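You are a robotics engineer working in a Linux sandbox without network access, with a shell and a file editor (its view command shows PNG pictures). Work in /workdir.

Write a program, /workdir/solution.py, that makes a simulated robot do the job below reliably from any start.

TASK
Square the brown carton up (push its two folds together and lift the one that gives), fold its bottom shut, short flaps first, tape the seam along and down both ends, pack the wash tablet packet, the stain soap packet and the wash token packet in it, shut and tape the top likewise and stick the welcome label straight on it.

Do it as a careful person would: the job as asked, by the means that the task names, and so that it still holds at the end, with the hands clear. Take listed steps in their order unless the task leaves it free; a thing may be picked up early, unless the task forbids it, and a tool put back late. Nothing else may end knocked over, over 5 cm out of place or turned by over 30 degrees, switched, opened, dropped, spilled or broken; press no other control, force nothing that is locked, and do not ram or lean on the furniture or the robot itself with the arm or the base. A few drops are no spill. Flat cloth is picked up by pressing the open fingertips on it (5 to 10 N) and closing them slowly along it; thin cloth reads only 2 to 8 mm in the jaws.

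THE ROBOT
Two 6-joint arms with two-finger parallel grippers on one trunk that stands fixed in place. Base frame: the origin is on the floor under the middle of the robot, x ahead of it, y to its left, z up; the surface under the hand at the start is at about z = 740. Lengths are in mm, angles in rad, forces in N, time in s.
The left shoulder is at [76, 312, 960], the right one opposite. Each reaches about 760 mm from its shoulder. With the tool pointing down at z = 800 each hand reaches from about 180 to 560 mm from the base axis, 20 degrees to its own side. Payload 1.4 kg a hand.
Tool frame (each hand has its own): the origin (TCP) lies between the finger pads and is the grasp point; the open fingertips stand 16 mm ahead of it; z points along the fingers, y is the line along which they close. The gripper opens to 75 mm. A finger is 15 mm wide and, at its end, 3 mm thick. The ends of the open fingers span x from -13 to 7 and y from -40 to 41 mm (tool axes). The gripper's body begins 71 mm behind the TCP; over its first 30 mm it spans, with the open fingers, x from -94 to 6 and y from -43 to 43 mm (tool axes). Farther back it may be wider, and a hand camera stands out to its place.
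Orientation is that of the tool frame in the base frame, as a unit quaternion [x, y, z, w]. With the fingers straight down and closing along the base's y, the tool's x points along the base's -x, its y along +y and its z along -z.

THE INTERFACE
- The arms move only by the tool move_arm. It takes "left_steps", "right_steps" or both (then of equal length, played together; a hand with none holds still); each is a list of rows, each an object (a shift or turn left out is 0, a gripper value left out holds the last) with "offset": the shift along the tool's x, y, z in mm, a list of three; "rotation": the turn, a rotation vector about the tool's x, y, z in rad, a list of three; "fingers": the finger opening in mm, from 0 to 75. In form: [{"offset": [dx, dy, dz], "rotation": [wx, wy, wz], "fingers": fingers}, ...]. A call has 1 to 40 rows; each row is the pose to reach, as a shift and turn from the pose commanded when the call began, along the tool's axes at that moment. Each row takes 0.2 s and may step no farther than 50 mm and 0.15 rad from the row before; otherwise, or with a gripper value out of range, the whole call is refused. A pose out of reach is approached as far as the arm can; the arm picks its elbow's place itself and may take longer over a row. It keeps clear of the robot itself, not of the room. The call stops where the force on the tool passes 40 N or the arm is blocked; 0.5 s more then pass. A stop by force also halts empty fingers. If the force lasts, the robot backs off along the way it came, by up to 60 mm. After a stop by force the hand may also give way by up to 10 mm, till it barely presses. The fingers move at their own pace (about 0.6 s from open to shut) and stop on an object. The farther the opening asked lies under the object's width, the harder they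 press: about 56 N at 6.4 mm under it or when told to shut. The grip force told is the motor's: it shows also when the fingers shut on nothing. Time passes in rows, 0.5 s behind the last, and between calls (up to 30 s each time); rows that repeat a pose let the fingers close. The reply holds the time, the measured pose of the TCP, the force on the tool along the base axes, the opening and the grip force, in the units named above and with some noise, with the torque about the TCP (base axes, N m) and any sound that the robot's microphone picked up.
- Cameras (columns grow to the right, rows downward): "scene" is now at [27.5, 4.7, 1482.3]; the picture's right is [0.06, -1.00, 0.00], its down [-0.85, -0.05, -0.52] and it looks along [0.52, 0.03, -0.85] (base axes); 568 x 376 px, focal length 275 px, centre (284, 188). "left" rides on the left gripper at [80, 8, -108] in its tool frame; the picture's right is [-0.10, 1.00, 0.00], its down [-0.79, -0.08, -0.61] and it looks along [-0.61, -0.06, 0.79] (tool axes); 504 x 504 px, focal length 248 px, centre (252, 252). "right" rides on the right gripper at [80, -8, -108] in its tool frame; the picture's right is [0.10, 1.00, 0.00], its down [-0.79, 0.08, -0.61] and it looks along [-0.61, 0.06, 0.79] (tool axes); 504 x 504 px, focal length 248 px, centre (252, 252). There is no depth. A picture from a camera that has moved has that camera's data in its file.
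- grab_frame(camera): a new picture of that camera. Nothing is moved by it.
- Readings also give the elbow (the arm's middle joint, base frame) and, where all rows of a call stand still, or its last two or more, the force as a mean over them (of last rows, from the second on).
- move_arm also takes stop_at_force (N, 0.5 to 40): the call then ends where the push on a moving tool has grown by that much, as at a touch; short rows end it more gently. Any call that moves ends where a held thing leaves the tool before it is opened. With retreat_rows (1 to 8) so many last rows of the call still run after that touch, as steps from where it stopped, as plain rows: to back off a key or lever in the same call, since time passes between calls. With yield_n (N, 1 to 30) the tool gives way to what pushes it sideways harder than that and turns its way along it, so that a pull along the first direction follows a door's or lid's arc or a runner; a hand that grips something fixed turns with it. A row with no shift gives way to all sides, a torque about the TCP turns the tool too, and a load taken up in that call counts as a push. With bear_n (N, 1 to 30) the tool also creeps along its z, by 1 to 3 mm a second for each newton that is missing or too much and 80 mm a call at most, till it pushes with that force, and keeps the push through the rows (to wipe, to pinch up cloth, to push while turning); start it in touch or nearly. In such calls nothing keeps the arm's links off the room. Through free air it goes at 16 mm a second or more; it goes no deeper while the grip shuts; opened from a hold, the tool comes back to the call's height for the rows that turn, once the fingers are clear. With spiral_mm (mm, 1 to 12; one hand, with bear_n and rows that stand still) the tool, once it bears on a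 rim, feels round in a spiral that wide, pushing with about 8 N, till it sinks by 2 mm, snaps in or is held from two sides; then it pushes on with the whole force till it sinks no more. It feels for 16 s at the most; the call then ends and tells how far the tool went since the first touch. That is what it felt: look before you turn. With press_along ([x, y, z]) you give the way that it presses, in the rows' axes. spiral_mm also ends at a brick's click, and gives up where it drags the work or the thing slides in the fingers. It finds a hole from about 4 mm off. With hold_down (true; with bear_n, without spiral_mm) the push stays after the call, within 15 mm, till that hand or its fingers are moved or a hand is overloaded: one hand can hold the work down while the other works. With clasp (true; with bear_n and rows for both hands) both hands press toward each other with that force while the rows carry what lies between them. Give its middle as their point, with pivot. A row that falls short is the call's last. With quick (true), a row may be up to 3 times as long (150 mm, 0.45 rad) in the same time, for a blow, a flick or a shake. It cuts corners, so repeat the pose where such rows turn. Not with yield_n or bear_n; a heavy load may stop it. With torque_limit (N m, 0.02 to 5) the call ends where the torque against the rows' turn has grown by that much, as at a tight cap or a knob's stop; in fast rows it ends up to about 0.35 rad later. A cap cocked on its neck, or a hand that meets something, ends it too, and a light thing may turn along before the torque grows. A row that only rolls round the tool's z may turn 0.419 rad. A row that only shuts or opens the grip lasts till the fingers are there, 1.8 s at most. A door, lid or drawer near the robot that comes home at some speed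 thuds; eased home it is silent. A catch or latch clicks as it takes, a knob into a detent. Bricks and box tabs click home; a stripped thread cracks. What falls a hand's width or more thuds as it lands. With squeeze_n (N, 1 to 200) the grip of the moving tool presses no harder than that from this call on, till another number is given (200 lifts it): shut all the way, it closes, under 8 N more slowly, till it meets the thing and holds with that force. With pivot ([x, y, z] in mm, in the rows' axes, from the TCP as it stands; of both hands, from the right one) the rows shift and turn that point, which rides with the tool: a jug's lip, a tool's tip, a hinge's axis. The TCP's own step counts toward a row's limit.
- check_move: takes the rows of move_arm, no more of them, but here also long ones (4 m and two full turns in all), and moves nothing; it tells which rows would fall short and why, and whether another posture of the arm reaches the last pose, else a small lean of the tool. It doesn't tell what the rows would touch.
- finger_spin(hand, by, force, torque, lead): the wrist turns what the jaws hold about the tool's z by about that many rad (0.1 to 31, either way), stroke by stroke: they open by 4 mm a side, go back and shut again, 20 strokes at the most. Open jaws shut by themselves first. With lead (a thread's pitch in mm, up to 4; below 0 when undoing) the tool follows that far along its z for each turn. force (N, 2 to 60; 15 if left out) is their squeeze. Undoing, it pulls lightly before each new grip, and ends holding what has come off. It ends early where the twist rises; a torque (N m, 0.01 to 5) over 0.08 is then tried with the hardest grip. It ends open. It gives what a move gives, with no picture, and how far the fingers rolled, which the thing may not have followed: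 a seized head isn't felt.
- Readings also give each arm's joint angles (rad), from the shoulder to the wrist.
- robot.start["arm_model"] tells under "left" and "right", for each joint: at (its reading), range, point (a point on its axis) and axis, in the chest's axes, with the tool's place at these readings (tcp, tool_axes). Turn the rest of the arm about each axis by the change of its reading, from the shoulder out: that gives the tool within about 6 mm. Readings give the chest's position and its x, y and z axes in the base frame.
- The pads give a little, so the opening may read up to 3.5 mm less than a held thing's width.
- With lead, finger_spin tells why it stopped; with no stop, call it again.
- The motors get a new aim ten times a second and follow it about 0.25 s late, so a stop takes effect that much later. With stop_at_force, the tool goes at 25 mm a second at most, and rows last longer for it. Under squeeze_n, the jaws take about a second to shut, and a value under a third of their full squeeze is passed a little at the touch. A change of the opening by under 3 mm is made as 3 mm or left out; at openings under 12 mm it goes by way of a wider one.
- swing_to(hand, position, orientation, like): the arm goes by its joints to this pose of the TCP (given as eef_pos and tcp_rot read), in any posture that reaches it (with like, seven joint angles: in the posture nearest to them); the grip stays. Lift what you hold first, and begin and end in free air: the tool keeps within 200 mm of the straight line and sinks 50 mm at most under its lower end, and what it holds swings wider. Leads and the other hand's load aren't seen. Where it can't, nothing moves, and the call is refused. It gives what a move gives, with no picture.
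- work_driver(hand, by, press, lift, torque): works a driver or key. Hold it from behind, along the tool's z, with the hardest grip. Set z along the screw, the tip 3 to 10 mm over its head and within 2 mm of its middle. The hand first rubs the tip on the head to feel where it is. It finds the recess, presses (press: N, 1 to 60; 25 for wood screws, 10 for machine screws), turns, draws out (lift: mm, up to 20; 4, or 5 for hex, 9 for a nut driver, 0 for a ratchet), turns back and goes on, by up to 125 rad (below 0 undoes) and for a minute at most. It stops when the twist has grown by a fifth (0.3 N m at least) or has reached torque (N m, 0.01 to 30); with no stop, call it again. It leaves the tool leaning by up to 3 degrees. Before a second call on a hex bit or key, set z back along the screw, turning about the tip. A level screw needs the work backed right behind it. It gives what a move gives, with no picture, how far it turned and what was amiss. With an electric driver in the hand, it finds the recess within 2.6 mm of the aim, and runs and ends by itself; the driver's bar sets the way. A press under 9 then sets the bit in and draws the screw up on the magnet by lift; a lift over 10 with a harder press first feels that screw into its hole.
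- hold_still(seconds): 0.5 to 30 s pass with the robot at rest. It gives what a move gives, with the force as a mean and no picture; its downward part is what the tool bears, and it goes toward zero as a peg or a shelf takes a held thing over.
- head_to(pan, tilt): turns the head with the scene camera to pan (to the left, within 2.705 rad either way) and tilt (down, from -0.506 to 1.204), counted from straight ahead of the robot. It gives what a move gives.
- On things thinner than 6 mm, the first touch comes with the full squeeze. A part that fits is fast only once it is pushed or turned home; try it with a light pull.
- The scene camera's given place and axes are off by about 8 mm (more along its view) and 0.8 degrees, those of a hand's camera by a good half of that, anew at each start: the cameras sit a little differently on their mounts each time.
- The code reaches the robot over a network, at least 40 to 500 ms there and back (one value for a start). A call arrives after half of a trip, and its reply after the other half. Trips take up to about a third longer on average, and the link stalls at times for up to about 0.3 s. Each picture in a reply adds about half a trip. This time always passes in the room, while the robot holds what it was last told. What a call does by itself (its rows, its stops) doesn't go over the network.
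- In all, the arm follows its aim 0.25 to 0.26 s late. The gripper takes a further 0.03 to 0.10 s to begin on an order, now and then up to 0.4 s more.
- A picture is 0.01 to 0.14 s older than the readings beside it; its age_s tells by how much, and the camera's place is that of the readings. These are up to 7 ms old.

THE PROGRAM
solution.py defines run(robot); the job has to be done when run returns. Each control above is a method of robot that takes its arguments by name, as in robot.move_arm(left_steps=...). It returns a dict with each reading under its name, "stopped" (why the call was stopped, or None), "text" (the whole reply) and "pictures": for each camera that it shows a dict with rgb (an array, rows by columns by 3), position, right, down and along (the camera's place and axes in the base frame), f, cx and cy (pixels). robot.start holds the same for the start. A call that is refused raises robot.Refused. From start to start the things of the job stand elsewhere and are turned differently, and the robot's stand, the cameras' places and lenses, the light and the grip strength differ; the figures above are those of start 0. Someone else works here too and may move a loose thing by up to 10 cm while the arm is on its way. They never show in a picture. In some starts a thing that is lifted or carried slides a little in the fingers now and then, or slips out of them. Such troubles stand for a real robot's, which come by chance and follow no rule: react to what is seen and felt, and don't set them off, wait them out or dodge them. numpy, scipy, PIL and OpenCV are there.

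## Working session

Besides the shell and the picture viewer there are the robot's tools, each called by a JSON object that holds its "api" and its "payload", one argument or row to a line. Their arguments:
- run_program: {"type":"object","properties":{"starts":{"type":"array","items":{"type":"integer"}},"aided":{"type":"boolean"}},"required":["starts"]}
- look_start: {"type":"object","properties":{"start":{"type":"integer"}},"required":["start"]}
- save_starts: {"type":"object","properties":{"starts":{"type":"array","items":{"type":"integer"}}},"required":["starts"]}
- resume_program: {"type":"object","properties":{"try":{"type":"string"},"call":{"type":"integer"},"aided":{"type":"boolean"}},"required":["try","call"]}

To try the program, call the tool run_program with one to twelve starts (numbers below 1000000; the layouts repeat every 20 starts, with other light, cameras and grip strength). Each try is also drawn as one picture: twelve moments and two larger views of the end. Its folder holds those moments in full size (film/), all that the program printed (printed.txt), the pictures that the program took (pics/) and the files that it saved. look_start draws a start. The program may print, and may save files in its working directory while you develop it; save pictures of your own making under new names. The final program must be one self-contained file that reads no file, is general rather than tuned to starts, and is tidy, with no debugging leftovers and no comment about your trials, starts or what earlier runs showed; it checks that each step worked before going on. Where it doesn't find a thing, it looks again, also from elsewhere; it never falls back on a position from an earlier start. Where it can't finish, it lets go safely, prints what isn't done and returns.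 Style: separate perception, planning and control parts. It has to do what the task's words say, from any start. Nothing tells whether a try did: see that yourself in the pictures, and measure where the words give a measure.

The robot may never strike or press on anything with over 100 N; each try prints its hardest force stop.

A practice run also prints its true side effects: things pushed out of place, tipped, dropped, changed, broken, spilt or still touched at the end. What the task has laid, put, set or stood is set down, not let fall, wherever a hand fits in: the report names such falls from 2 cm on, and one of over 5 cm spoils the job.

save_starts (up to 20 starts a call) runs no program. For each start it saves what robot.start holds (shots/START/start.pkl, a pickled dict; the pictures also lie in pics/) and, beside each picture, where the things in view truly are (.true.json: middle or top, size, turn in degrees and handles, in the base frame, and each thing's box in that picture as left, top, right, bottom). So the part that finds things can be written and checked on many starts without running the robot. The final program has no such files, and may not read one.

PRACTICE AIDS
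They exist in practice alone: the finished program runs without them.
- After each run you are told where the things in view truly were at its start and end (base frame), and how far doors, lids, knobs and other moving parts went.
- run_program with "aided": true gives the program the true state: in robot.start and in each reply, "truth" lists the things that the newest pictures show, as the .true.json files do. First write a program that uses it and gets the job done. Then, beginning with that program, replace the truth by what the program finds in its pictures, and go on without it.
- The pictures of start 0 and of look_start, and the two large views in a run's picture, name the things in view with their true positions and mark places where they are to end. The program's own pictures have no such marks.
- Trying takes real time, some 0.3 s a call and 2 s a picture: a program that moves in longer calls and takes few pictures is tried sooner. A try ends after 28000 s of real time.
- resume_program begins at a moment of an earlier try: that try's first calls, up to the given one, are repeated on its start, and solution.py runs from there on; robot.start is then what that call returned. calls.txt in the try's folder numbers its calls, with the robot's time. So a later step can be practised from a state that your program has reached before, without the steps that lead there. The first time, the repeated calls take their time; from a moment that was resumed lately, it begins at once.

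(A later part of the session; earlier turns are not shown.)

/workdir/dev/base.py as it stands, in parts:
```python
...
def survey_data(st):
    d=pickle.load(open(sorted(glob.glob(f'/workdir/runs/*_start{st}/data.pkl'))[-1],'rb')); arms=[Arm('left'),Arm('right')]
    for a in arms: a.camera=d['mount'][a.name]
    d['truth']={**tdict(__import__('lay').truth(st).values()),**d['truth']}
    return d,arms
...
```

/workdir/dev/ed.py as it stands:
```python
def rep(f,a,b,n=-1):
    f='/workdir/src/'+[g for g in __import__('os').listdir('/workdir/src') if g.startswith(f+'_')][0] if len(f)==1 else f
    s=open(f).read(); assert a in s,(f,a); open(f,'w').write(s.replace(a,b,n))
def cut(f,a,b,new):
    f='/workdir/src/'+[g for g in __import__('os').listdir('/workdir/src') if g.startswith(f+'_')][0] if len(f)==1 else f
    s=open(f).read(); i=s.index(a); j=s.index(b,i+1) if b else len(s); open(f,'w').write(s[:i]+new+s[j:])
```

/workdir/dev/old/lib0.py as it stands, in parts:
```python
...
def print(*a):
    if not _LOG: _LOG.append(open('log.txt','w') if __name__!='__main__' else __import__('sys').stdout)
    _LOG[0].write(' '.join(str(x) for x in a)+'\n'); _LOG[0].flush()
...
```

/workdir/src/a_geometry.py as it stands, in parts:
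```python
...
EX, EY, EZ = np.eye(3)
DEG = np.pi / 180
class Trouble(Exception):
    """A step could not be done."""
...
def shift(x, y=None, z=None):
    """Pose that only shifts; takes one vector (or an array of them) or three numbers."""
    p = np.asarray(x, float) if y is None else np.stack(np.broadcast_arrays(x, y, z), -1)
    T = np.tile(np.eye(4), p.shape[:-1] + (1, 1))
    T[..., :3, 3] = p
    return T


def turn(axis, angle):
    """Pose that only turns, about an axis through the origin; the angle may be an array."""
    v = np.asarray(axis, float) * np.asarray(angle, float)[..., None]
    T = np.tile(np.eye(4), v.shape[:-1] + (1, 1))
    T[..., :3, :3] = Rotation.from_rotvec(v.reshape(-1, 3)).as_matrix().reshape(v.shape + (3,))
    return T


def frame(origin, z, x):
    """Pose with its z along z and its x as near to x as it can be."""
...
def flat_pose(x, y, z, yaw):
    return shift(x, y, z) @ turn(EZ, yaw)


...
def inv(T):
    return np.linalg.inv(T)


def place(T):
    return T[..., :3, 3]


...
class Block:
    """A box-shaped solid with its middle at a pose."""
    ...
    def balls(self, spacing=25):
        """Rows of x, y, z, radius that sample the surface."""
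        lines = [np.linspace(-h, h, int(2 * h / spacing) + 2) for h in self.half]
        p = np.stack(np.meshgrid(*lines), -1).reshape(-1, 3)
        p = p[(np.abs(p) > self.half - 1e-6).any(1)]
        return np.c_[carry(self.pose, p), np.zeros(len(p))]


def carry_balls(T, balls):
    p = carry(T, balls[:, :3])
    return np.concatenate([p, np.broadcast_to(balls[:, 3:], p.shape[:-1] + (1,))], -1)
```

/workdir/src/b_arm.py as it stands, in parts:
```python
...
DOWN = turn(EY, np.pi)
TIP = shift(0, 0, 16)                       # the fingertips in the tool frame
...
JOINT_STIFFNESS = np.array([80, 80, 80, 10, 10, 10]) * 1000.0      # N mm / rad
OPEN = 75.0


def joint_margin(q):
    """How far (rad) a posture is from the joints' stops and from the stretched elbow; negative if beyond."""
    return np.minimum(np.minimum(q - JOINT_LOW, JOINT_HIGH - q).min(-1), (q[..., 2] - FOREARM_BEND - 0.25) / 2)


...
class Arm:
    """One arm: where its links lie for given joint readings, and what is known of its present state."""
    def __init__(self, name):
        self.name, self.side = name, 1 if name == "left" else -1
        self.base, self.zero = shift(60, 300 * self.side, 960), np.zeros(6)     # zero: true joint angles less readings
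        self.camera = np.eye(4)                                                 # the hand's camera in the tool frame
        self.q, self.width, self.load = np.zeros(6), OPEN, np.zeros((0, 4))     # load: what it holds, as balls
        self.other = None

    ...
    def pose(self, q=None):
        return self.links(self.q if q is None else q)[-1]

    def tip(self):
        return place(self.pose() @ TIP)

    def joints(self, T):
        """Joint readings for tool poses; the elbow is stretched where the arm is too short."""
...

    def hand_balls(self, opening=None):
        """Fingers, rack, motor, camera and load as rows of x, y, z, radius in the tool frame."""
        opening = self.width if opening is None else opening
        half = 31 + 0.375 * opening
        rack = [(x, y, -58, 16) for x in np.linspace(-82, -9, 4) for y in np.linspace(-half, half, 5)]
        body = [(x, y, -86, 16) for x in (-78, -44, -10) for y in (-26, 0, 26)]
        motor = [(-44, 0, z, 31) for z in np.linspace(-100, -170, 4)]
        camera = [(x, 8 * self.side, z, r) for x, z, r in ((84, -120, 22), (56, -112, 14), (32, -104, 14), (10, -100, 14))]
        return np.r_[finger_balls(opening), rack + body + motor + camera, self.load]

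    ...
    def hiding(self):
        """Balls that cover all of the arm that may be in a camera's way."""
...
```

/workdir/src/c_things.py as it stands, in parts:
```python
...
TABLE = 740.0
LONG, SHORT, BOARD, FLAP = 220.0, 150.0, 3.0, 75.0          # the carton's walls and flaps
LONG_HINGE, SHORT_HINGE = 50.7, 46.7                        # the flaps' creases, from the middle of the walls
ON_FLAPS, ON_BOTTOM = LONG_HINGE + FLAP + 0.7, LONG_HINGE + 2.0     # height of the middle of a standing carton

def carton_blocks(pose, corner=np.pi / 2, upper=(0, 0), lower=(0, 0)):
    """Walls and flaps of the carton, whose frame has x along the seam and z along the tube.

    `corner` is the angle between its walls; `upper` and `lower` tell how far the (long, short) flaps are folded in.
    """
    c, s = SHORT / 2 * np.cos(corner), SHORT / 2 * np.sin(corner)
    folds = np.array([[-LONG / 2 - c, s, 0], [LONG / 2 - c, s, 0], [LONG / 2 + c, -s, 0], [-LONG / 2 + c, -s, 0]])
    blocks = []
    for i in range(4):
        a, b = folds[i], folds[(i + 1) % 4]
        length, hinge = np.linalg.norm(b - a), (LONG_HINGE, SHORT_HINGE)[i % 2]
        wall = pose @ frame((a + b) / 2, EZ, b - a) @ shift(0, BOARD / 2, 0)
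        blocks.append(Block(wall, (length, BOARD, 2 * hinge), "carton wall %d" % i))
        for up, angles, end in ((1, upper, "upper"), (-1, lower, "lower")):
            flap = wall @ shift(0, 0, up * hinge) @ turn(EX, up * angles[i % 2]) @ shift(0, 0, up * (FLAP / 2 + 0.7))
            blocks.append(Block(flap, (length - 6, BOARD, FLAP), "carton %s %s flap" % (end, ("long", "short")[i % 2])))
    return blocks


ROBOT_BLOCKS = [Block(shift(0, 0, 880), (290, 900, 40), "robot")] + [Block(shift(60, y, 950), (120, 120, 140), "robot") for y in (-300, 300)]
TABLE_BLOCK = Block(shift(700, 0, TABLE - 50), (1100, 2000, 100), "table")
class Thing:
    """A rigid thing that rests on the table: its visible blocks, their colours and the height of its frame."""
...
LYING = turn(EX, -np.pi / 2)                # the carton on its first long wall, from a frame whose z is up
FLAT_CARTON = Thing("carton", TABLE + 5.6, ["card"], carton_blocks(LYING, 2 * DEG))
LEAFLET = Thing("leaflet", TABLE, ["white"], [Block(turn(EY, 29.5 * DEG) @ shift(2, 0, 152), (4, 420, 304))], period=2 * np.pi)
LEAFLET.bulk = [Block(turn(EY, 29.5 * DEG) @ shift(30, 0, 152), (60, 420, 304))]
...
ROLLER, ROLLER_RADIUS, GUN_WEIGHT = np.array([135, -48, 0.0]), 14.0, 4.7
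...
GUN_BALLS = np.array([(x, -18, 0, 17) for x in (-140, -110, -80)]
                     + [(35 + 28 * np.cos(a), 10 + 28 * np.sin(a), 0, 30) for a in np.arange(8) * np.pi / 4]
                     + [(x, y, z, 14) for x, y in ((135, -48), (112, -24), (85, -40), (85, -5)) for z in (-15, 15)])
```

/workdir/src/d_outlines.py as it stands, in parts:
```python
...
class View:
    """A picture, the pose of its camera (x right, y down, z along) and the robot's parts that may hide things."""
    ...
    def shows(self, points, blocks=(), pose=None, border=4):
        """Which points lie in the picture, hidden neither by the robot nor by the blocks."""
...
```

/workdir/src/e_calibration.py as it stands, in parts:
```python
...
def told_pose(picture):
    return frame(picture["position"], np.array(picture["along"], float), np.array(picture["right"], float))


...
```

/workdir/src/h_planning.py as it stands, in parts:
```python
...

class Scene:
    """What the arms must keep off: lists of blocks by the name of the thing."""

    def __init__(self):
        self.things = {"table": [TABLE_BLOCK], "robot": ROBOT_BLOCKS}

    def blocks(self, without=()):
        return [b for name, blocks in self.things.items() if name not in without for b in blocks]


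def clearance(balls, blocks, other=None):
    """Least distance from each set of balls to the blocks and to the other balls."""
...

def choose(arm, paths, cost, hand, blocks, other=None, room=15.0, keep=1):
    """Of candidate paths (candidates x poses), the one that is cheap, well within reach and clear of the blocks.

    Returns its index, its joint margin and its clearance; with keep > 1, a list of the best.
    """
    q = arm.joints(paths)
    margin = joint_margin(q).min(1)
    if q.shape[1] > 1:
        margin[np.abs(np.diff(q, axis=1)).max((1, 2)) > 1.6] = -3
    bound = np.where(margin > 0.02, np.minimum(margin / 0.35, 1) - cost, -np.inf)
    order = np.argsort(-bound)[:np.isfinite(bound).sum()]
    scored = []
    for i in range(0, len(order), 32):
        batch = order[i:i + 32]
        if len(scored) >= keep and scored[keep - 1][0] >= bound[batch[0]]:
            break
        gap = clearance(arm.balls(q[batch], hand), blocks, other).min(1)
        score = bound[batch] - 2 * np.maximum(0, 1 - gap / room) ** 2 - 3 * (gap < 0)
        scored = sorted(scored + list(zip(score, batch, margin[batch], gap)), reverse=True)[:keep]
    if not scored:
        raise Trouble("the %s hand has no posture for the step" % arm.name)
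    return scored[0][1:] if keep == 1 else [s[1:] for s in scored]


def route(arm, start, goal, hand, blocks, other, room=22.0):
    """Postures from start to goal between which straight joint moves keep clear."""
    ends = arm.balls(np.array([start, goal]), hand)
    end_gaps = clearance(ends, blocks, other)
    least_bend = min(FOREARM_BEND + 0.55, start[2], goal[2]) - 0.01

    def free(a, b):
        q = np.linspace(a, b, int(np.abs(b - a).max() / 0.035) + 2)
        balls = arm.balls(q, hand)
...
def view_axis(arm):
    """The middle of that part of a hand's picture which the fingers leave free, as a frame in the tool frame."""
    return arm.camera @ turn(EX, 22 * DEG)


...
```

```bash
cd /workdir/runs; for d in $(ls -d 0[0-3]*_start8); do f=$d/log.txt; [ -f $f ] || f=$d/printed.txt; echo "$d $(grep -E '^(BOX|RES)' $f | tail -1 | cut -c1-170)"; done | tail -32; cat /workdir/dev/old/e3.py /workdir/dev/old/e4.py | cut -c1-220
```

```text
019_start8 
020_start8 RES 80.9
021_start8 RES {'left wall': ([425.0, 184.0, 818.0], 80.9), 'back wall': ([423.0, 61.0, 894.0], 99.1)}
022_start8 BOX [414.8  63.8 803. ] yaw -92.7 X [  -5. -100.    0.] Z [100.  -5.   0.] W 52.1  res 0.7
023_start8 BOX [417.   66.  839.7] yaw -93.7 X [ -6. -98.  20.] Z [100.  -6.  -0.] W 67.5  res 0.7
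024_start8 BOX [423.7  55.  837.4] yaw -93.3 X [  -6. -100.   -1.] Z [100.  -6.  -1.] W 97.2  res 0.8
025_start8 BOX [393.2  -5.  818. ] yaw -92.0 X [  -3. -100.    0.] Z [100.  -3.   0.] W 82.2 FB=1 res 0.8
026_start8 BOX [382.4  -2.4 866.4] yaw -95.9 X [-10. -99.   0.] Z [  -0.   -0. -100.] W 94.3 FT=1 res 0.8
027_start8 BOX [378.5  -2.7 866.4] yaw -96.4 X [-11. -99.   0.] Z [   0.   -0. -100.] W 88.6 FT=2 LB=82 RB=74 res 0.8
028_start8 
029_start8 BOX [420.3  -3.1 866.4] yaw -68.1 X [ 37. -93.   0.] Z [   0.   -0. -100.] W 87.6 BT=2 FB=2 FT=-1 LB=81 RB=74 res 0.7
030_start8 BOX [378.5  -2.7 866.4] yaw -96.4 Z [  -0.   -0. -100.] W 89 FT=2 LB=82 RB=74 
031_start8 BOX [397.5   2.5 866.4] yaw -179.6 Z [  -0.   -0. -100.] W 87 FT=1 LB=81 RB=74 
032_start8 BOX [395.7   1.4 908.4] yaw -179.4 Z [  -4.   -3. -100.] W 88 BB=1 FB=2 FT=1 LB=81 RB=74 
033_start8 BOX [325.5   9.8 818.5] yaw -140.4 Z [-64.  77.   0.] W 87 BT=1 FB=2 LB=92 LT=1 RB=89 RT=1 
034_start8 BOX [395.9 -48.  866.4] yaw -179.3 Z [  -0.    0. -100.] W 87 BB=49 BT=2 FB=3 FT=-1 LB=93 RB=91 
035_start8 BOX [391.5 -92.2 866.3] yaw -180.0 Z [   0.    0. -100.] W 87 BB=53 BT=7 FB=3 FT=-1 LB=93 RB=91 
036_start8 BOX [387.7 -35.5 866.5] yaw 179.2 Z [  -0.   -0. -100.] W 87 BB=50 BT=2 FB=2 FT=-1 LB=93 RB=91 
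037_start8 BOX [398.2 -13.9 866.4] yaw 177.1 Z [  -0.    0. -100.] W 87 FB=1 LB=93 RB=91 
038_start8 BOX [385.   29.4 866.4] yaw 178.8 Z [  -0.    0. -100.] W 87 BB=16 FB=18 FT=2 LB=93 RB=91 
039_start8 BOX [389.8  27.1 866.4] yaw 179.1 Z [  -0.    0. -100.] W 87 BB=16 FB=19 FT=2 LB=93 RB=91 
ROL=np.array([135,-48,0.]); GRIP=np.array([-47,-18,-8.]); BETA=np.radians(30)
TG=frame([np.sin(BETA),0,-np.cos(BETA)],[-1,0,0])   # tool axes in gun axes
def gunpose(roller,phi,psi):
    d=np.array([np.cos(psi),np.sin(psi),0]); x=-d*np.cos(phi)-ez*np.sin(phi); y=-d*np.sin(phi)+ez*np.cos(phi)
    G=np.c_[x,y,np.cross(x,y)]; return np.array(roller)+G@(GRIP-ROL),G@TG
def aim(eye,target,up,off=0.35):
    eye=np.array(eye,float); al=unit(np.array(target,float)-eye); dn=np.array(up,float); dn=unit(dn-al*(dn@al))
    return look_pose(eye,eye+al*np.cos(off)+dn*np.sin(off),dn)
psi=np.radians(172); d=np.array([np.cos(psi),np.sin(psi),0]); S=np.array([555,-130,765.]); PH=np.radians(40)
PL=(np.array([500,-20,752.]),frame([0.0,-0.7,-0.7],[-1,0,0]))
def G(b):
    t=T(b); print('RES',{k:(v['centre'],v.get('yaw'),v.get('tilt'),v.get('size')) for k,v in t.items() if 'tape' in k or k=='carton'})
def run(robot):
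    b=Bot(robot); b.go({'right':(np.array([330,-480,930.]),DOWN,60)}); t=tr(b,'right'); g=t['red tape gun']; print(g)
    Rg=Rz(np.radians(g['yaw'])); p=np.array(g['centre'])+Rg@GRIP; R=Rg@TG
    b.go({'right':(p+ez*80,R,60)}); b.go({'right':(p,R,60)},speed=15); b.pic('right')
    b.go({'right':(p,R,0)}); b.go({'right':(p,R,0)}); print(b.r['right_finger_force'])
    for z in [10,20,40,70,110,150]:
        b.go({'right':(p+ez*z,R,0)},speed=8); G(b); print(b.r['right_torque'],b.r['right_finger_force'],np.degrees(logR(b.pose('right')[1]@R.T)))
    b.r=robot.hold_still(seconds=5); tr(b,'right'); G(b); print(b.r['right_mean force'])
    b.go({'right':(*gunpose(S+ez*100,PH,psi),0)}); 
    b.swing('left',PL[0]+ez*100,PL[1]); b.go({'left':(PL[0],PL[1],0)}); tr(b,'left'); G(b); b.pic('right'); b.pic('scene')
    for z in [30,10,0,-10,-25]:
        b.go({'right':(*gunpose(S+ez*z,PH,psi),0)},speed=10); tr(b,'right'); G(b)
    b.pic('left')
    for s in [20,50,90]:
        b.go({'right':(*gunpose(S+d*s-ez*25,PH,psi),0)},speed=10); b.pic('left'); G(b)
    tr(b)
if __name__=='__main__':
    np.set_printoptions(precision=2)
    for s in [0,110]:
      for ph in [40,70,100]: print(s,ph,ik('right',*gunpose(S+d*s,np.radians(ph),psi)))
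    print(ik('left',*PL))
ROL=np.array([135,-48,0.]); GRIP=np.array([-47,-18,-8.]); BETA=np.radians(30)
TG=frame([np.sin(BETA),0,-np.cos(BETA)],[-1,0,0])   # tool axes in gun axes
def gunpose(roller,phi,psi):
    d=np.array([np.cos(psi),np.sin(psi),0]); x=-d*np.cos(phi)-ez*np.sin(phi); y=-d*np.sin(phi)+ez*np.cos(phi)
    G=np.c_[x,y,np.cross(x,y)]; return np.array(roller)+G@(GRIP-ROL),G@TG
def aim(eye,target,up,off=0.35):
    eye=np.array(eye,float); al=unit(np.array(target,float)-eye); dn=np.array(up,float); dn=unit(dn-al*(dn@al))
    return look_pose(eye,eye+al*np.cos(off)+dn*np.sin(off),dn)
psi=np.radians(172); d=np.array([np.cos(psi),np.sin(psi),0]); S=np.array([555,-130,765.]); PH=np.radians(40)
PL=(np.array([500,-20,752.]),frame([0.0,-0.7,-0.7],[-1,0,0]))
def G(b):
    t=T(b); print('RES',{k:(v['centre'],v.get('yaw'),v.get('tilt'),v.get('size')) for k,v in t.items() if 'tape' in k or k=='carton'})

def run(robot):
    b=Bot(robot); resume(b)
    b.go({'right':(*gunpose(S+ez*70,PH,psi),0),'left':(PL[0]+[0,30,60],PL[1],0)})
    p,R=aim([470,260,850],[440,0,750],[0,0,1],0.4); print(ik('left',p,R))
    b.swing('left',p,R)
    S2=np.array([480,10,762.]); at=TG.T@(ROL-GRIP)
    for ph,F in [(40,8),(65,8),(20,8)]:
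        ph=np.radians(ph)
        b.go({'right':(*gunpose(S2+ez*70,ph,psi),0)})
        p,R=gunpose(S2,ph,psi)
        b.go({'right':(*loaded('right',p,R,-ez*F,at),0)},speed=10); G(b); b.r=robot.hold_still(seconds=2)
        for s in [30,60]:
            p,R=gunpose(S2+d*s,ph,psi)
            b.go({'right':(*loaded('right',p,R,-ez*F+d*2,at),0)},speed=6); G(b)
        b.pic('left')
        b.go({'right':(*gunpose(S2+d*60+ez*60,ph,psi),0)}); b.pic('left')
    tr(b)
```

```bash
cd /workdir/runs; ls 055_start8 055_start8/film | head -30; python3 - <<'E'
import cv2,glob
F=sorted(glob.glob('/workdir/runs/053_start8/film/*')); im=cv2.imread(F[-1]); print(F[-1],im.shape); cv2.imwrite('/tmp/a.png',im)
E
```

```text
055_start8:
calls.txt
data.pkl
film
film.png
log.txt
pics
printed.txt
solution.py

055_start8/film:
00_0s.png
01_10s.png
02_15s.png
03_25s.png
04_30s.png
05_43s.png
06_48s.png
07_61s.png
08_68s.png
09_81s.png
10_88s.png
11_89s.png
/workdir/runs/053_start8/film/11_398s.png (400, 640, 3)
```

View /tmp/a.png

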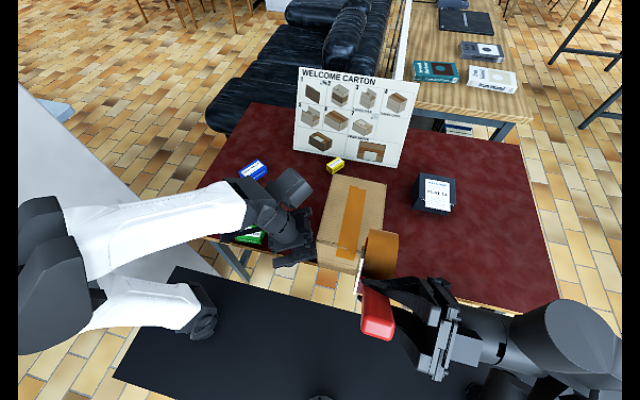

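```bash
cd /workdir/runs; python3 - <<'E'
import cv2,glob
im=cv2.imread('/workdir/runs/053_start8/film.png'); print(im.shape); h=im.shape[0]; cv2.imwrite('/tmp/a.png',im[int(h*.6):])
E
```

```text
(1000, 1280, 3)
```

View /tmp/a.png

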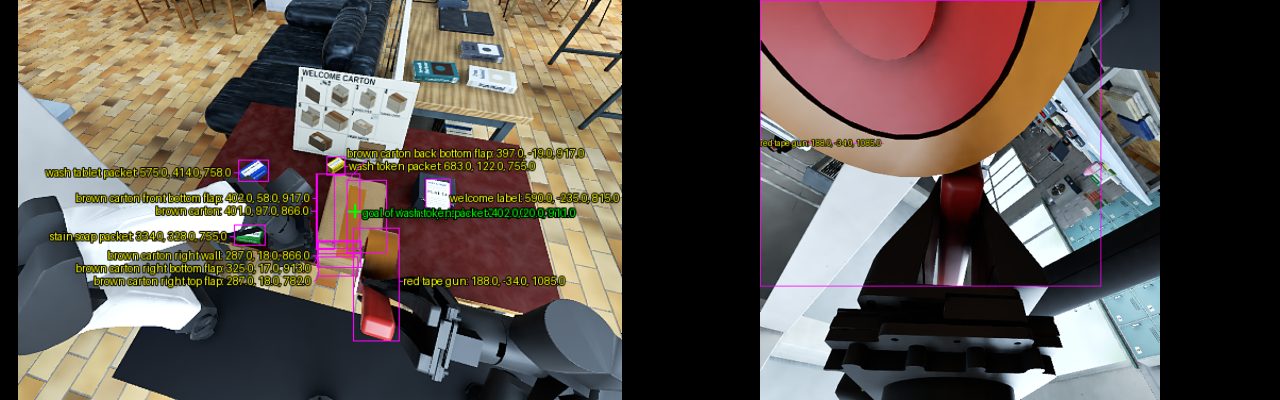

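```bash
cd /workdir/dev; python3 - <<'E'
from ed import *
rep('b','''    def hand_balls(self, opening=None):''','''    def hand_balls(self, opening=None, load=None):''')
rep('b',"rack + body + motor + camera, self.load]","rack + body + motor + camera, self.load if load is None else load]")
rep('b',"OPEN = 75.0\n","OPEN = 75.0\nNOTHING = np.zeros((0, 4))\n")
rep('b',"np.zeros(6), OPEN, np.zeros((0, 4))     # load","np.zeros(6), OPEN, NOTHING              # load")
rep('c','''"robot")] + [Block(shift(60, y, 950), (120, 120, 140), "robot") for y in (-300, 300)]''','''"plate"), Block(shift(-55, 0, 1200), (100, 90, 600), "neck"),
                Block(shift(60, 300, 950), (120, 120, 140), "shoulder"), Block(shift(60, -300, 950), (120, 120, 140), "shoulder")]''')
cut('c','def carton_blocks','    c, s = SHORT','''def carton_blocks(pose, corner=np.pi / 2, upper=0, lower=0):
    """Walls and flaps of the carton, whose frame has x along the seam and z along the tube.

    `corner` is the angle between its walls; `upper` and `lower` tell how far the flaps are folded in, going round
    from the long one at +y to the short one at +x.
    """
''')
rep('c','turn(EX, up * angles[i % 2])','turn(EX, up * np.resize(angles, 4)[i])')
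rep('c','''(length, BOARD, 2 * hinge), "carton wall %d" % i)''','''(length, BOARD, 2 * hinge), "wall")''')
rep('c','''"carton %s %s flap" % (end, ("long", "short")[i % 2])''','''end + " flap"''')
rep('c','''LEAFLET = Thing(''','''

def carton_thing(lying, corner=np.pi / 2, upper=0, lower=0):
    """The carton, lying on a long wall or standing on its lower flaps or its shut bottom."""
    level = BOARD + SHORT / 2 * np.sin(corner) if lying else ON_BOTTOM if np.any(lower) else ON_FLAPS
    return Thing("carton", TABLE + level, ["card", "tape"], carton_blocks(LYING if lying else np.eye(4), corner, upper, lower))


LEAFLET = Thing(''')
cut('h','def choose(','def route(','''class Move:
    """The paths (ways x poses, in the frame of the work) by which a hand can do its part in a step, each with a cost."""

    def __init__(self, arm, paths, cost=0.0, opening=0.0, load=NOTHING, room=15.0):
        self.arm, self.paths, self.room = arm, np.reshape(paths, (-1,) + np.shape(paths)[-3:]), room
        self.cost = np.broadcast_to(cost, np.shape(paths)[:-3]).ravel()
        self.hand = arm.hand_balls(opening, load)

    def clear_of(self, blocks, least=3.0):
        """Drop the ways on which the hand, but for its fingertips, meets blocks that go with the work."""
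        body = self.hand[(self.hand[:, 2] < -10) & (self.hand[:, 2] > -200)]
        keep = clearance(carry_balls(self.paths, body), blocks).min(1) > least
        self.paths, self.cost = self.paths[keep], self.cost[keep]
        return self

    def ease(self, work):
        """Postures for a place of the work (or for many), and a mark up to 1 for each way by its reach and cost."""
        q = self.arm.joints(work[..., None, None, :, :] @ self.paths)
        margin = np.where(np.abs(np.diff(q, axis=-2)).max((-1, -2), initial=0) > 1.6, -1, joint_margin(q).min(-1))
        return q, np.minimum(margin / 0.3, 1) - self.cost - 3 * (margin < 0.02)

    def best(self, work, blocks, other=None, beat=-np.inf):
        """Mark and number of the best way, with clearance taken into account; ways that can't beat a mark are skipped."""
        q, bound = self.ease(work)
        order, found = np.argsort(-bound), (-np.inf, 0)
        for i in range(0, len(order), 8):
            batch = order[i:i + 8]
            if max(found[0], beat) >= bound[batch[0]]:
                break
            gap = clearance(self.arm.balls(q[batch], self.hand), blocks, other).min(1)
            found = max(found, *zip(bound[batch] + crowding(gap, self.room), batch))
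        return found

    def path(self, work, blocks, other=None):
        mark, way = self.best(work, blocks, other, HOPELESS)
        if mark <= HOPELESS:
            raise Trouble("the %s hand has no posture for the step" % self.arm.name)
        return work @ self.paths[way]


def crowding(gap, room):
    """What a mark loses by too small a clearance."""
    return -1.5 * np.clip(1 - gap / room, 0, 3) ** 2 - 2 * (gap < 0)


def best_station(stations, cost, moves, blocks):
    """Of many places for the work, the one where the hardest of some moves is easiest. Returns its mark and number."""
    bound = -np.asarray(cost, float) + 1
    for move in moves:
        hopeful = bound > HOPELESS
        if hopeful.any():
            bound[hopeful] = np.minimum(bound[hopeful], move.ease(stations[hopeful])[1].max(-1) - cost[hopeful])
    found = (HOPELESS, 0)
    for i in np.argsort(-bound):
        mark = bound[i]
        for move in moves:
            if mark > found[0] + 0.01:
                mark = min(mark, move.best(stations[i], blocks, None, found[0] + cost[i])[0] - cost[i])
        found = max(found, (mark, i)) if mark > found[0] + 0.01 else found
    return found


''')
rep('h','class Scene:','HOPELESS = -1.8        # moves are marked from 1 (easy) down; at this mark one is not tried\n\n\nclass Scene:')
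E
cat > ../src/i_moves.py <<'E'
# ======================================================================================================================
# Planning: the hands' paths in each step
#
# They are given in a frame of the work whose x points away from the robot and whose z points up.
# ======================================================================================================================

ACROSS = turn(EZ, np.pi / 2)        # that frame, from the frame of a carton whose seam runs from left to right
GROUND = Block(shift(0, 0, -50), (2000, 2000, 100))


def grid(*axes):
    """All combinations of some lists of numbers, as one column (ways x 1) for each list."""
    return [column.reshape(-1, 1) for column in np.meshgrid(*[np.asarray(a, float) for a in axes], indexing="ij")]


def reaching(arm, x, y, z, lean=0.0, pitch=0.0, roll=0.0):
    """Tool poses with the fingertips at x, z and y toward the hand's own side.

    The hand leans out to that side and back toward the robot, and rolls about its fingers; angles are in degrees.
    """
    return (shift(x, arm.side * np.asarray(y), z) @ turn(EY, -np.asarray(pitch) * DEG) @ turn(EX, -arm.side * np.asarray(lean) * DEG)
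            @ DOWN @ turn(EZ, arm.side * np.asarray(roll) * DEG) @ inv(TIP))


SQUARING_ANGLES = np.array([0, 15, 30, 45, 60, 75, 90, 105, 120, 133, 143])


def squaring_moves(arms):
    """From the table under the flat carton's middle: the left hand bars one fold, the right one takes the other round."""
    a, half = SQUARING_ANGLES * DEG, (LONG + SHORT) / 2
    pitch, x = grid([0, 10, 20], [0, -20])
    lean, cost = np.interp(a, [45 * DEG, 105 * DEG], [40, 55]), (pitch / 100 - x / 200)[:, 0]
    round_hinge = half - SHORT + (SHORT + 2) * np.cos(a) + 3 * np.sin(a), 3 + (SHORT - 2) * np.sin(a)
    return [Move(arms[0], reaching(arms[0], x, half + 2, 0 * a, lean, pitch), cost),
            Move(arms[1], reaching(arms[1], x, *round_hinge, lean, pitch), cost)]


def clasp_hands(arm, half, spin, tilts):
    """Ways of pressing on a wall at y = +-half that is to spin about y by the given angles, and their costs."""
    first, tilt, toward = grid(np.arange(-180, 180, 15), tilts, [-30, 0, 30, 60, 90])
    slant = turn(EY, -toward * DEG) @ turn(EX, arm.side * tilt * DEG) @ turn(EY, toward * DEG)
    hands = shift(0, arm.side * half, 0) @ slant @ turn(EY, first * DEG + spin) @ turn(EX, -arm.side * np.pi / 2) @ DOWN @ inv(TIP)
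    return hands, np.abs(tilt[:, 0] - tilts[0]) / 100


def short_flap_moves(arms):
    """One open finger of each hand pushes a short flap in and down; then the jaws can press it against its wall."""
    inset, z = np.array([[-55, 75], [-50, 56], [-22, 54], [0, 46], [13, 26], [18, 0], [18, -28]]).T
    pitch, = grid([0, 6])
    return [Move(arm, reaching(arm, -42 + pitch / 2, LONG / 2 - inset, SHORT_HINGE + z, 0, pitch), pitch[:, 0] / 20, 60) for arm in arms]


def flap_grips():
    """Ways of holding an upright long flap by its edge, in the frame of the carton, and their costs."""
    side, x, tilt, roll = (column[:, 0] for column in grid([-1, 1], [0, -30, 30], np.arange(-50, 51, 10), [0, 180]))
    grips = shift(x, side * (SHORT + BOARD) / 2, LONG_HINGE + FLAP - 12) @ turn(EY, tilt * DEG) @ DOWN @ turn(EZ, roll * DEG)
    return grips, 0.5 * (1 - np.cos(tilt * DEG)) + np.abs(x) / 300


def long_flap_moves(arm):
    """With the seam pointing away from the robot: one hand bends its long flap deep in, the other backs the far wall."""
    y, z, lean = np.array([[60, 55, 5], [40, 52, 5], [-8, 52, 5], [-27, 48, 8], [-42, 37, 14], [-51, 20, 18], [-53, 0, 20]]).T
    half = (SHORT + BOARD) / 2
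    pitch, more = grid([5, 15, 25], [0, 8])
    push = Move(arm, reaching(arm, 0, half + y, LONG_HINGE + z, lean + more, pitch, 90), (np.abs(pitch - 15) + more)[:, 0] / 100)
    pitch, lean = grid([0, 10, 20, 30], [50, 40])
    back = reaching(arm.other, 0, half + 3 + np.array([28, 0]), LONG_HINGE - 12, lean, pitch)
    return [push, Move(arm.other, back, (np.abs(pitch - 10) + 50 - lean)[:, 0] / 100)]


# The lane of the tape has its origin on the middle of the seam and its x along the stroke, toward the robot.
LANE = shift(0, 0, LONG_HINGE + 2) @ turn(EZ, np.pi)
END = LONG / 2 + BOARD + ROLLER_RADIUS      # the roller's middle when it lies on an end wall
STROKE = np.array([[-END - 30, -30, 95], [-END, -55, 95], [-END, 0, 90], [-110, 14, 80], [-50, 14, 62], [50, 14, 46], [112, 14, 40],
                   [END + 9, -16, 38], [END, -48, 38], [END, -48, 54], [END + 30, 0, 54]])      # along, up, slope of the handle


def gun_grip(slant, backward):
    """The tool in the gun's frame. Only a hand that holds the gun backward can lead it through the stroke."""
    return frame([-50, -16, -6], np.array([np.sin(slant * DEG), 0, -np.cos(slant * DEG)]), EX if backward else -EX)


def gun_in_lane(along, up, slope, across=0.0):
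    """The gun with its roller at a place of the lane and its handle rising ahead at a slope (degrees)."""
    upright = frame(np.zeros(3), EY, -EX)
    return shift(along, across, up) @ turn(EY, -np.asarray(slope) * DEG) @ upright @ shift(-ROLLER)


def taping_moves(arms):
    """The left hand astride the seam and then beside it, and the right hand's stroke."""
    top, (left, right) = LANE[2, 3], arms
    pitch, = grid([20, 30, 40])
    astride = Move(left, reaching(left, -35, 0, top + np.array([75, 0]), 0, pitch), np.abs(pitch[:, 0] - 30) / 100, 60)
    pitch, lean = grid([0, 15, 30], [35, 45])
    beside = Move(left, reaching(left, 10, 62, top + np.array([30, 0]), lean, pitch), (pitch + lean - 35)[:, 0] / 200)
    grip = gun_grip(0, True)
    stroke = Move(right, LANE @ gun_in_lane(*STROKE.T)[None] @ grip, 0.0, 22, carry_balls(inv(grip), GUN_BALLS))
    return [stroke, astride, beside]


E
cat > p1.py <<'E'
exec(open('/workdir/dev/base.py').read())
arms=[Arm('left'),Arm('right')]; arms[0].other,arms[1].other=arms[::-1]
def show(name,moves,z,yaws):
  for yaw in yaws:
    print(name,'yaw',yaw,' y=',list(range(-80,161,40)))
    for x in range(300,481,30):
        print('  ',x,' '.join('/'.join('%3d'%max(-99,10*m.best(flat_pose(x,y,z,yaw*DEG),ROBOT_BLOCKS)[0]) for m in moves)+' |' for y in range(-80,161,40)))
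if __name__=='__main__':
  for z in(TABLE+ON_FLAPS,TABLE+ON_BOTTOM):
    print('z',z)
    for yaw in(15,0,-15,-30,-45,-60,-90):
        M=taping_moves(arms)+long_flap_moves(arms[0])+long_flap_moves(arms[1]); S=np.array([flat_pose(x,y,z,yaw*DEG) for x in range(300,481,15) for y in range(-100,161,20)])
        for mm in(M[:1],M[:3],M[3:],M):
            m,i=best_station(S,np.zeros(len(S)),mm,ROBOT_BLOCKS); print(yaw if mm is M else '','%.2f'%m,place(S[i])[:2],end=' | ')
        print()
E
time python3 p1.py
```

```text
z 866.4
 -1.80 [ 300. -100.] |  -1.80 [ 300. -100.] |  1.00 [300. -40.] | 15 -1.80 [ 300. -100.] | 
 0.59 [375.  60.] |  0.59 [375.  60.] |  1.00 [ 300. -100.] | 0 0.59 [375.  60.] | 
 1.00 [390.  60.] |  0.93 [405.  80.] |  1.00 [300. -20.] | -15 0.93 [375.  20.] | 
 1.00 [420.   0.] |  0.85 [420. -60.] |  1.00 [345. -60.] | -30 0.85 [375. -80.] | 
 1.00 [405. -80.] |  0.85 [375.   0.] |  0.80 [300. -40.] | -45 0.63 [375.   0.] | 
 1.00 [345. -80.] |  0.43 [330. -60.] |  0.24 [300. -60.] | -60 -1.80 [ 300. -100.] | 
 1.00 [ 435. -100.] |  -1.80 [ 300. -100.] |  -1.80 [ 300. -100.] | -90 -1.80 [ 300. -100.] | 
z 792.7
 -1.80 [ 300. -100.] |  -1.80 [ 300. -100.] |  1.00 [360. -20.] | 15 -1.80 [ 300. -100.] | 
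 -1.80 [ 300. -100.] |  -1.80 [ 300. -100.] |  1.00 [ 300. -100.] | 0 -1.80 [ 300. -100.] | 
 0.32 [465.  80.] |  0.32 [465.  80.] |  1.00 [345. -80.] | -15 0.32 [465.  80.] | 
 1.00 [480. 100.] |  0.85 [450.  60.] |  0.97 [375.   0.] | -30 0.70 [450.  40.] | 
 1.00 [420.   0.] |  0.77 [420.   0.] |  0.70 [375. -20.] | -45 0.45 [405.   0.] | 
 1.00 [390. -60.] |  0.28 [375. -40.] |  -1.09 [345. -20.] | -60 -1.80 [ 300. -100.] | 
 1.00 [ 480. -100.] |  -1.80 [ 300. -100.] |  -1.80 [ 300. -100.] | -90 -1.80 [ 300. -100.] | 
real	0m2.820s
user	0m2.942s
sys	0m0.036s
```

```bash
cd /workdir/dev; cat > p2.py <<'E'
exec(open('/workdir/dev/base.py').read())
np.set_printoptions(precision=2)
d,arms=survey_data(8); a=arms[0]; a.other=arms[1]; pic=d['shots'][0]['pic']
rng=np.random.default_rng(0); q=rng.uniform([-1.6,-1.0,.9,-1.2,.35,-1.7],[.8,.6,2.7,1.25,2.8,1.7],(400000,6)); E=a.pose(q)@view_axis(a)
s=np.array([410,20,830])-place(E); far=np.linalg.norm(s,axis=1); ok=(np.sum(s*E[:,:3,2],1)>.97*far)&(far<620)&(place(E)[:,2]>1000)&(E[:,1,3]>330); q,far,E=q[ok],far[ok],E[ok]
P=np.array([(x,y,745) for x in range(240,721,40) for y in range(0,521,40)]+[(x,y,z) for x in(280,400,520) for y in(100,220) for z in(900,990)],float); R=[]
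for qq,f,e in zip(q,far,E):
    a.q=qq; v=View(pic,told_pose(pic),a.hiding()); R.append(((~v.shows(P)).sum(),f,qq,place(e),a.tip()))
for lim in(450,500,550,620):
  for r in sorted([r for r in R if r[1]<lim],key=lambda r:r[0])[:3]: print(lim,r[0],int(r[1]),*r[2:])
E
python3 p2.py
```

```text
450 15 444 [-0.99  0.52  2.47  1.04  0.52  0.33] [ 177.01  357.77 1000.95] [254.04 295.8  892.04]
450 15 448 [-0.54  0.25  1.88  1.21  0.61  1.28] [ 356.38  345.85 1133.39] [391.76 297.81 998.95]
450 16 448 [-0.47 -0.34  2.11  1.12  0.54 -0.72] [ 191.34  361.01 1022.07] [ 302.02  264.14 1023.38]
500 7 479 [-1.32  0.56  2.53  1.17  0.77  0.15] [ 127.54  366.11 1005.55] [200.85 302.62 894.96]
500 7 481 [-1.41  0.49  2.57  1.24  0.93  0.76] [ 175.59  399.6  1011.48] [195.58 303.57 901.88]
500 9 465 [-1.15  0.57  2.55  1.19  0.68  0.23] [ 149.99  359.46 1013.23] [213.22 280.22 906.65]
550 7 479 [-1.32  0.56  2.53  1.17  0.77  0.15] [ 127.54  366.11 1005.55] [200.85 302.62 894.96]
550 7 481 [-1.41  0.49  2.57  1.24  0.93  0.76] [ 175.59  399.6  1011.48] [195.58 303.57 901.88]
550 9 465 [-1.15  0.57  2.55  1.19  0.68  0.23] [ 149.99  359.46 1013.23] [213.22 280.22 906.65]
620 7 479 [-1.32  0.56  2.53  1.17  0.77  0.15] [ 127.54  366.11 1005.55] [200.85 302.62 894.96]
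620 7 481 [-1.41  0.49  2.57  1.24  0.93  0.76] [ 175.59  399.6  1011.48] [195.58 303.57 901.88]
620 9 465 [-1.15  0.57  2.55  1.19  0.68  0.23] [ 149.99  359.46 1013.23] [213.22 280.22 906.65]
```

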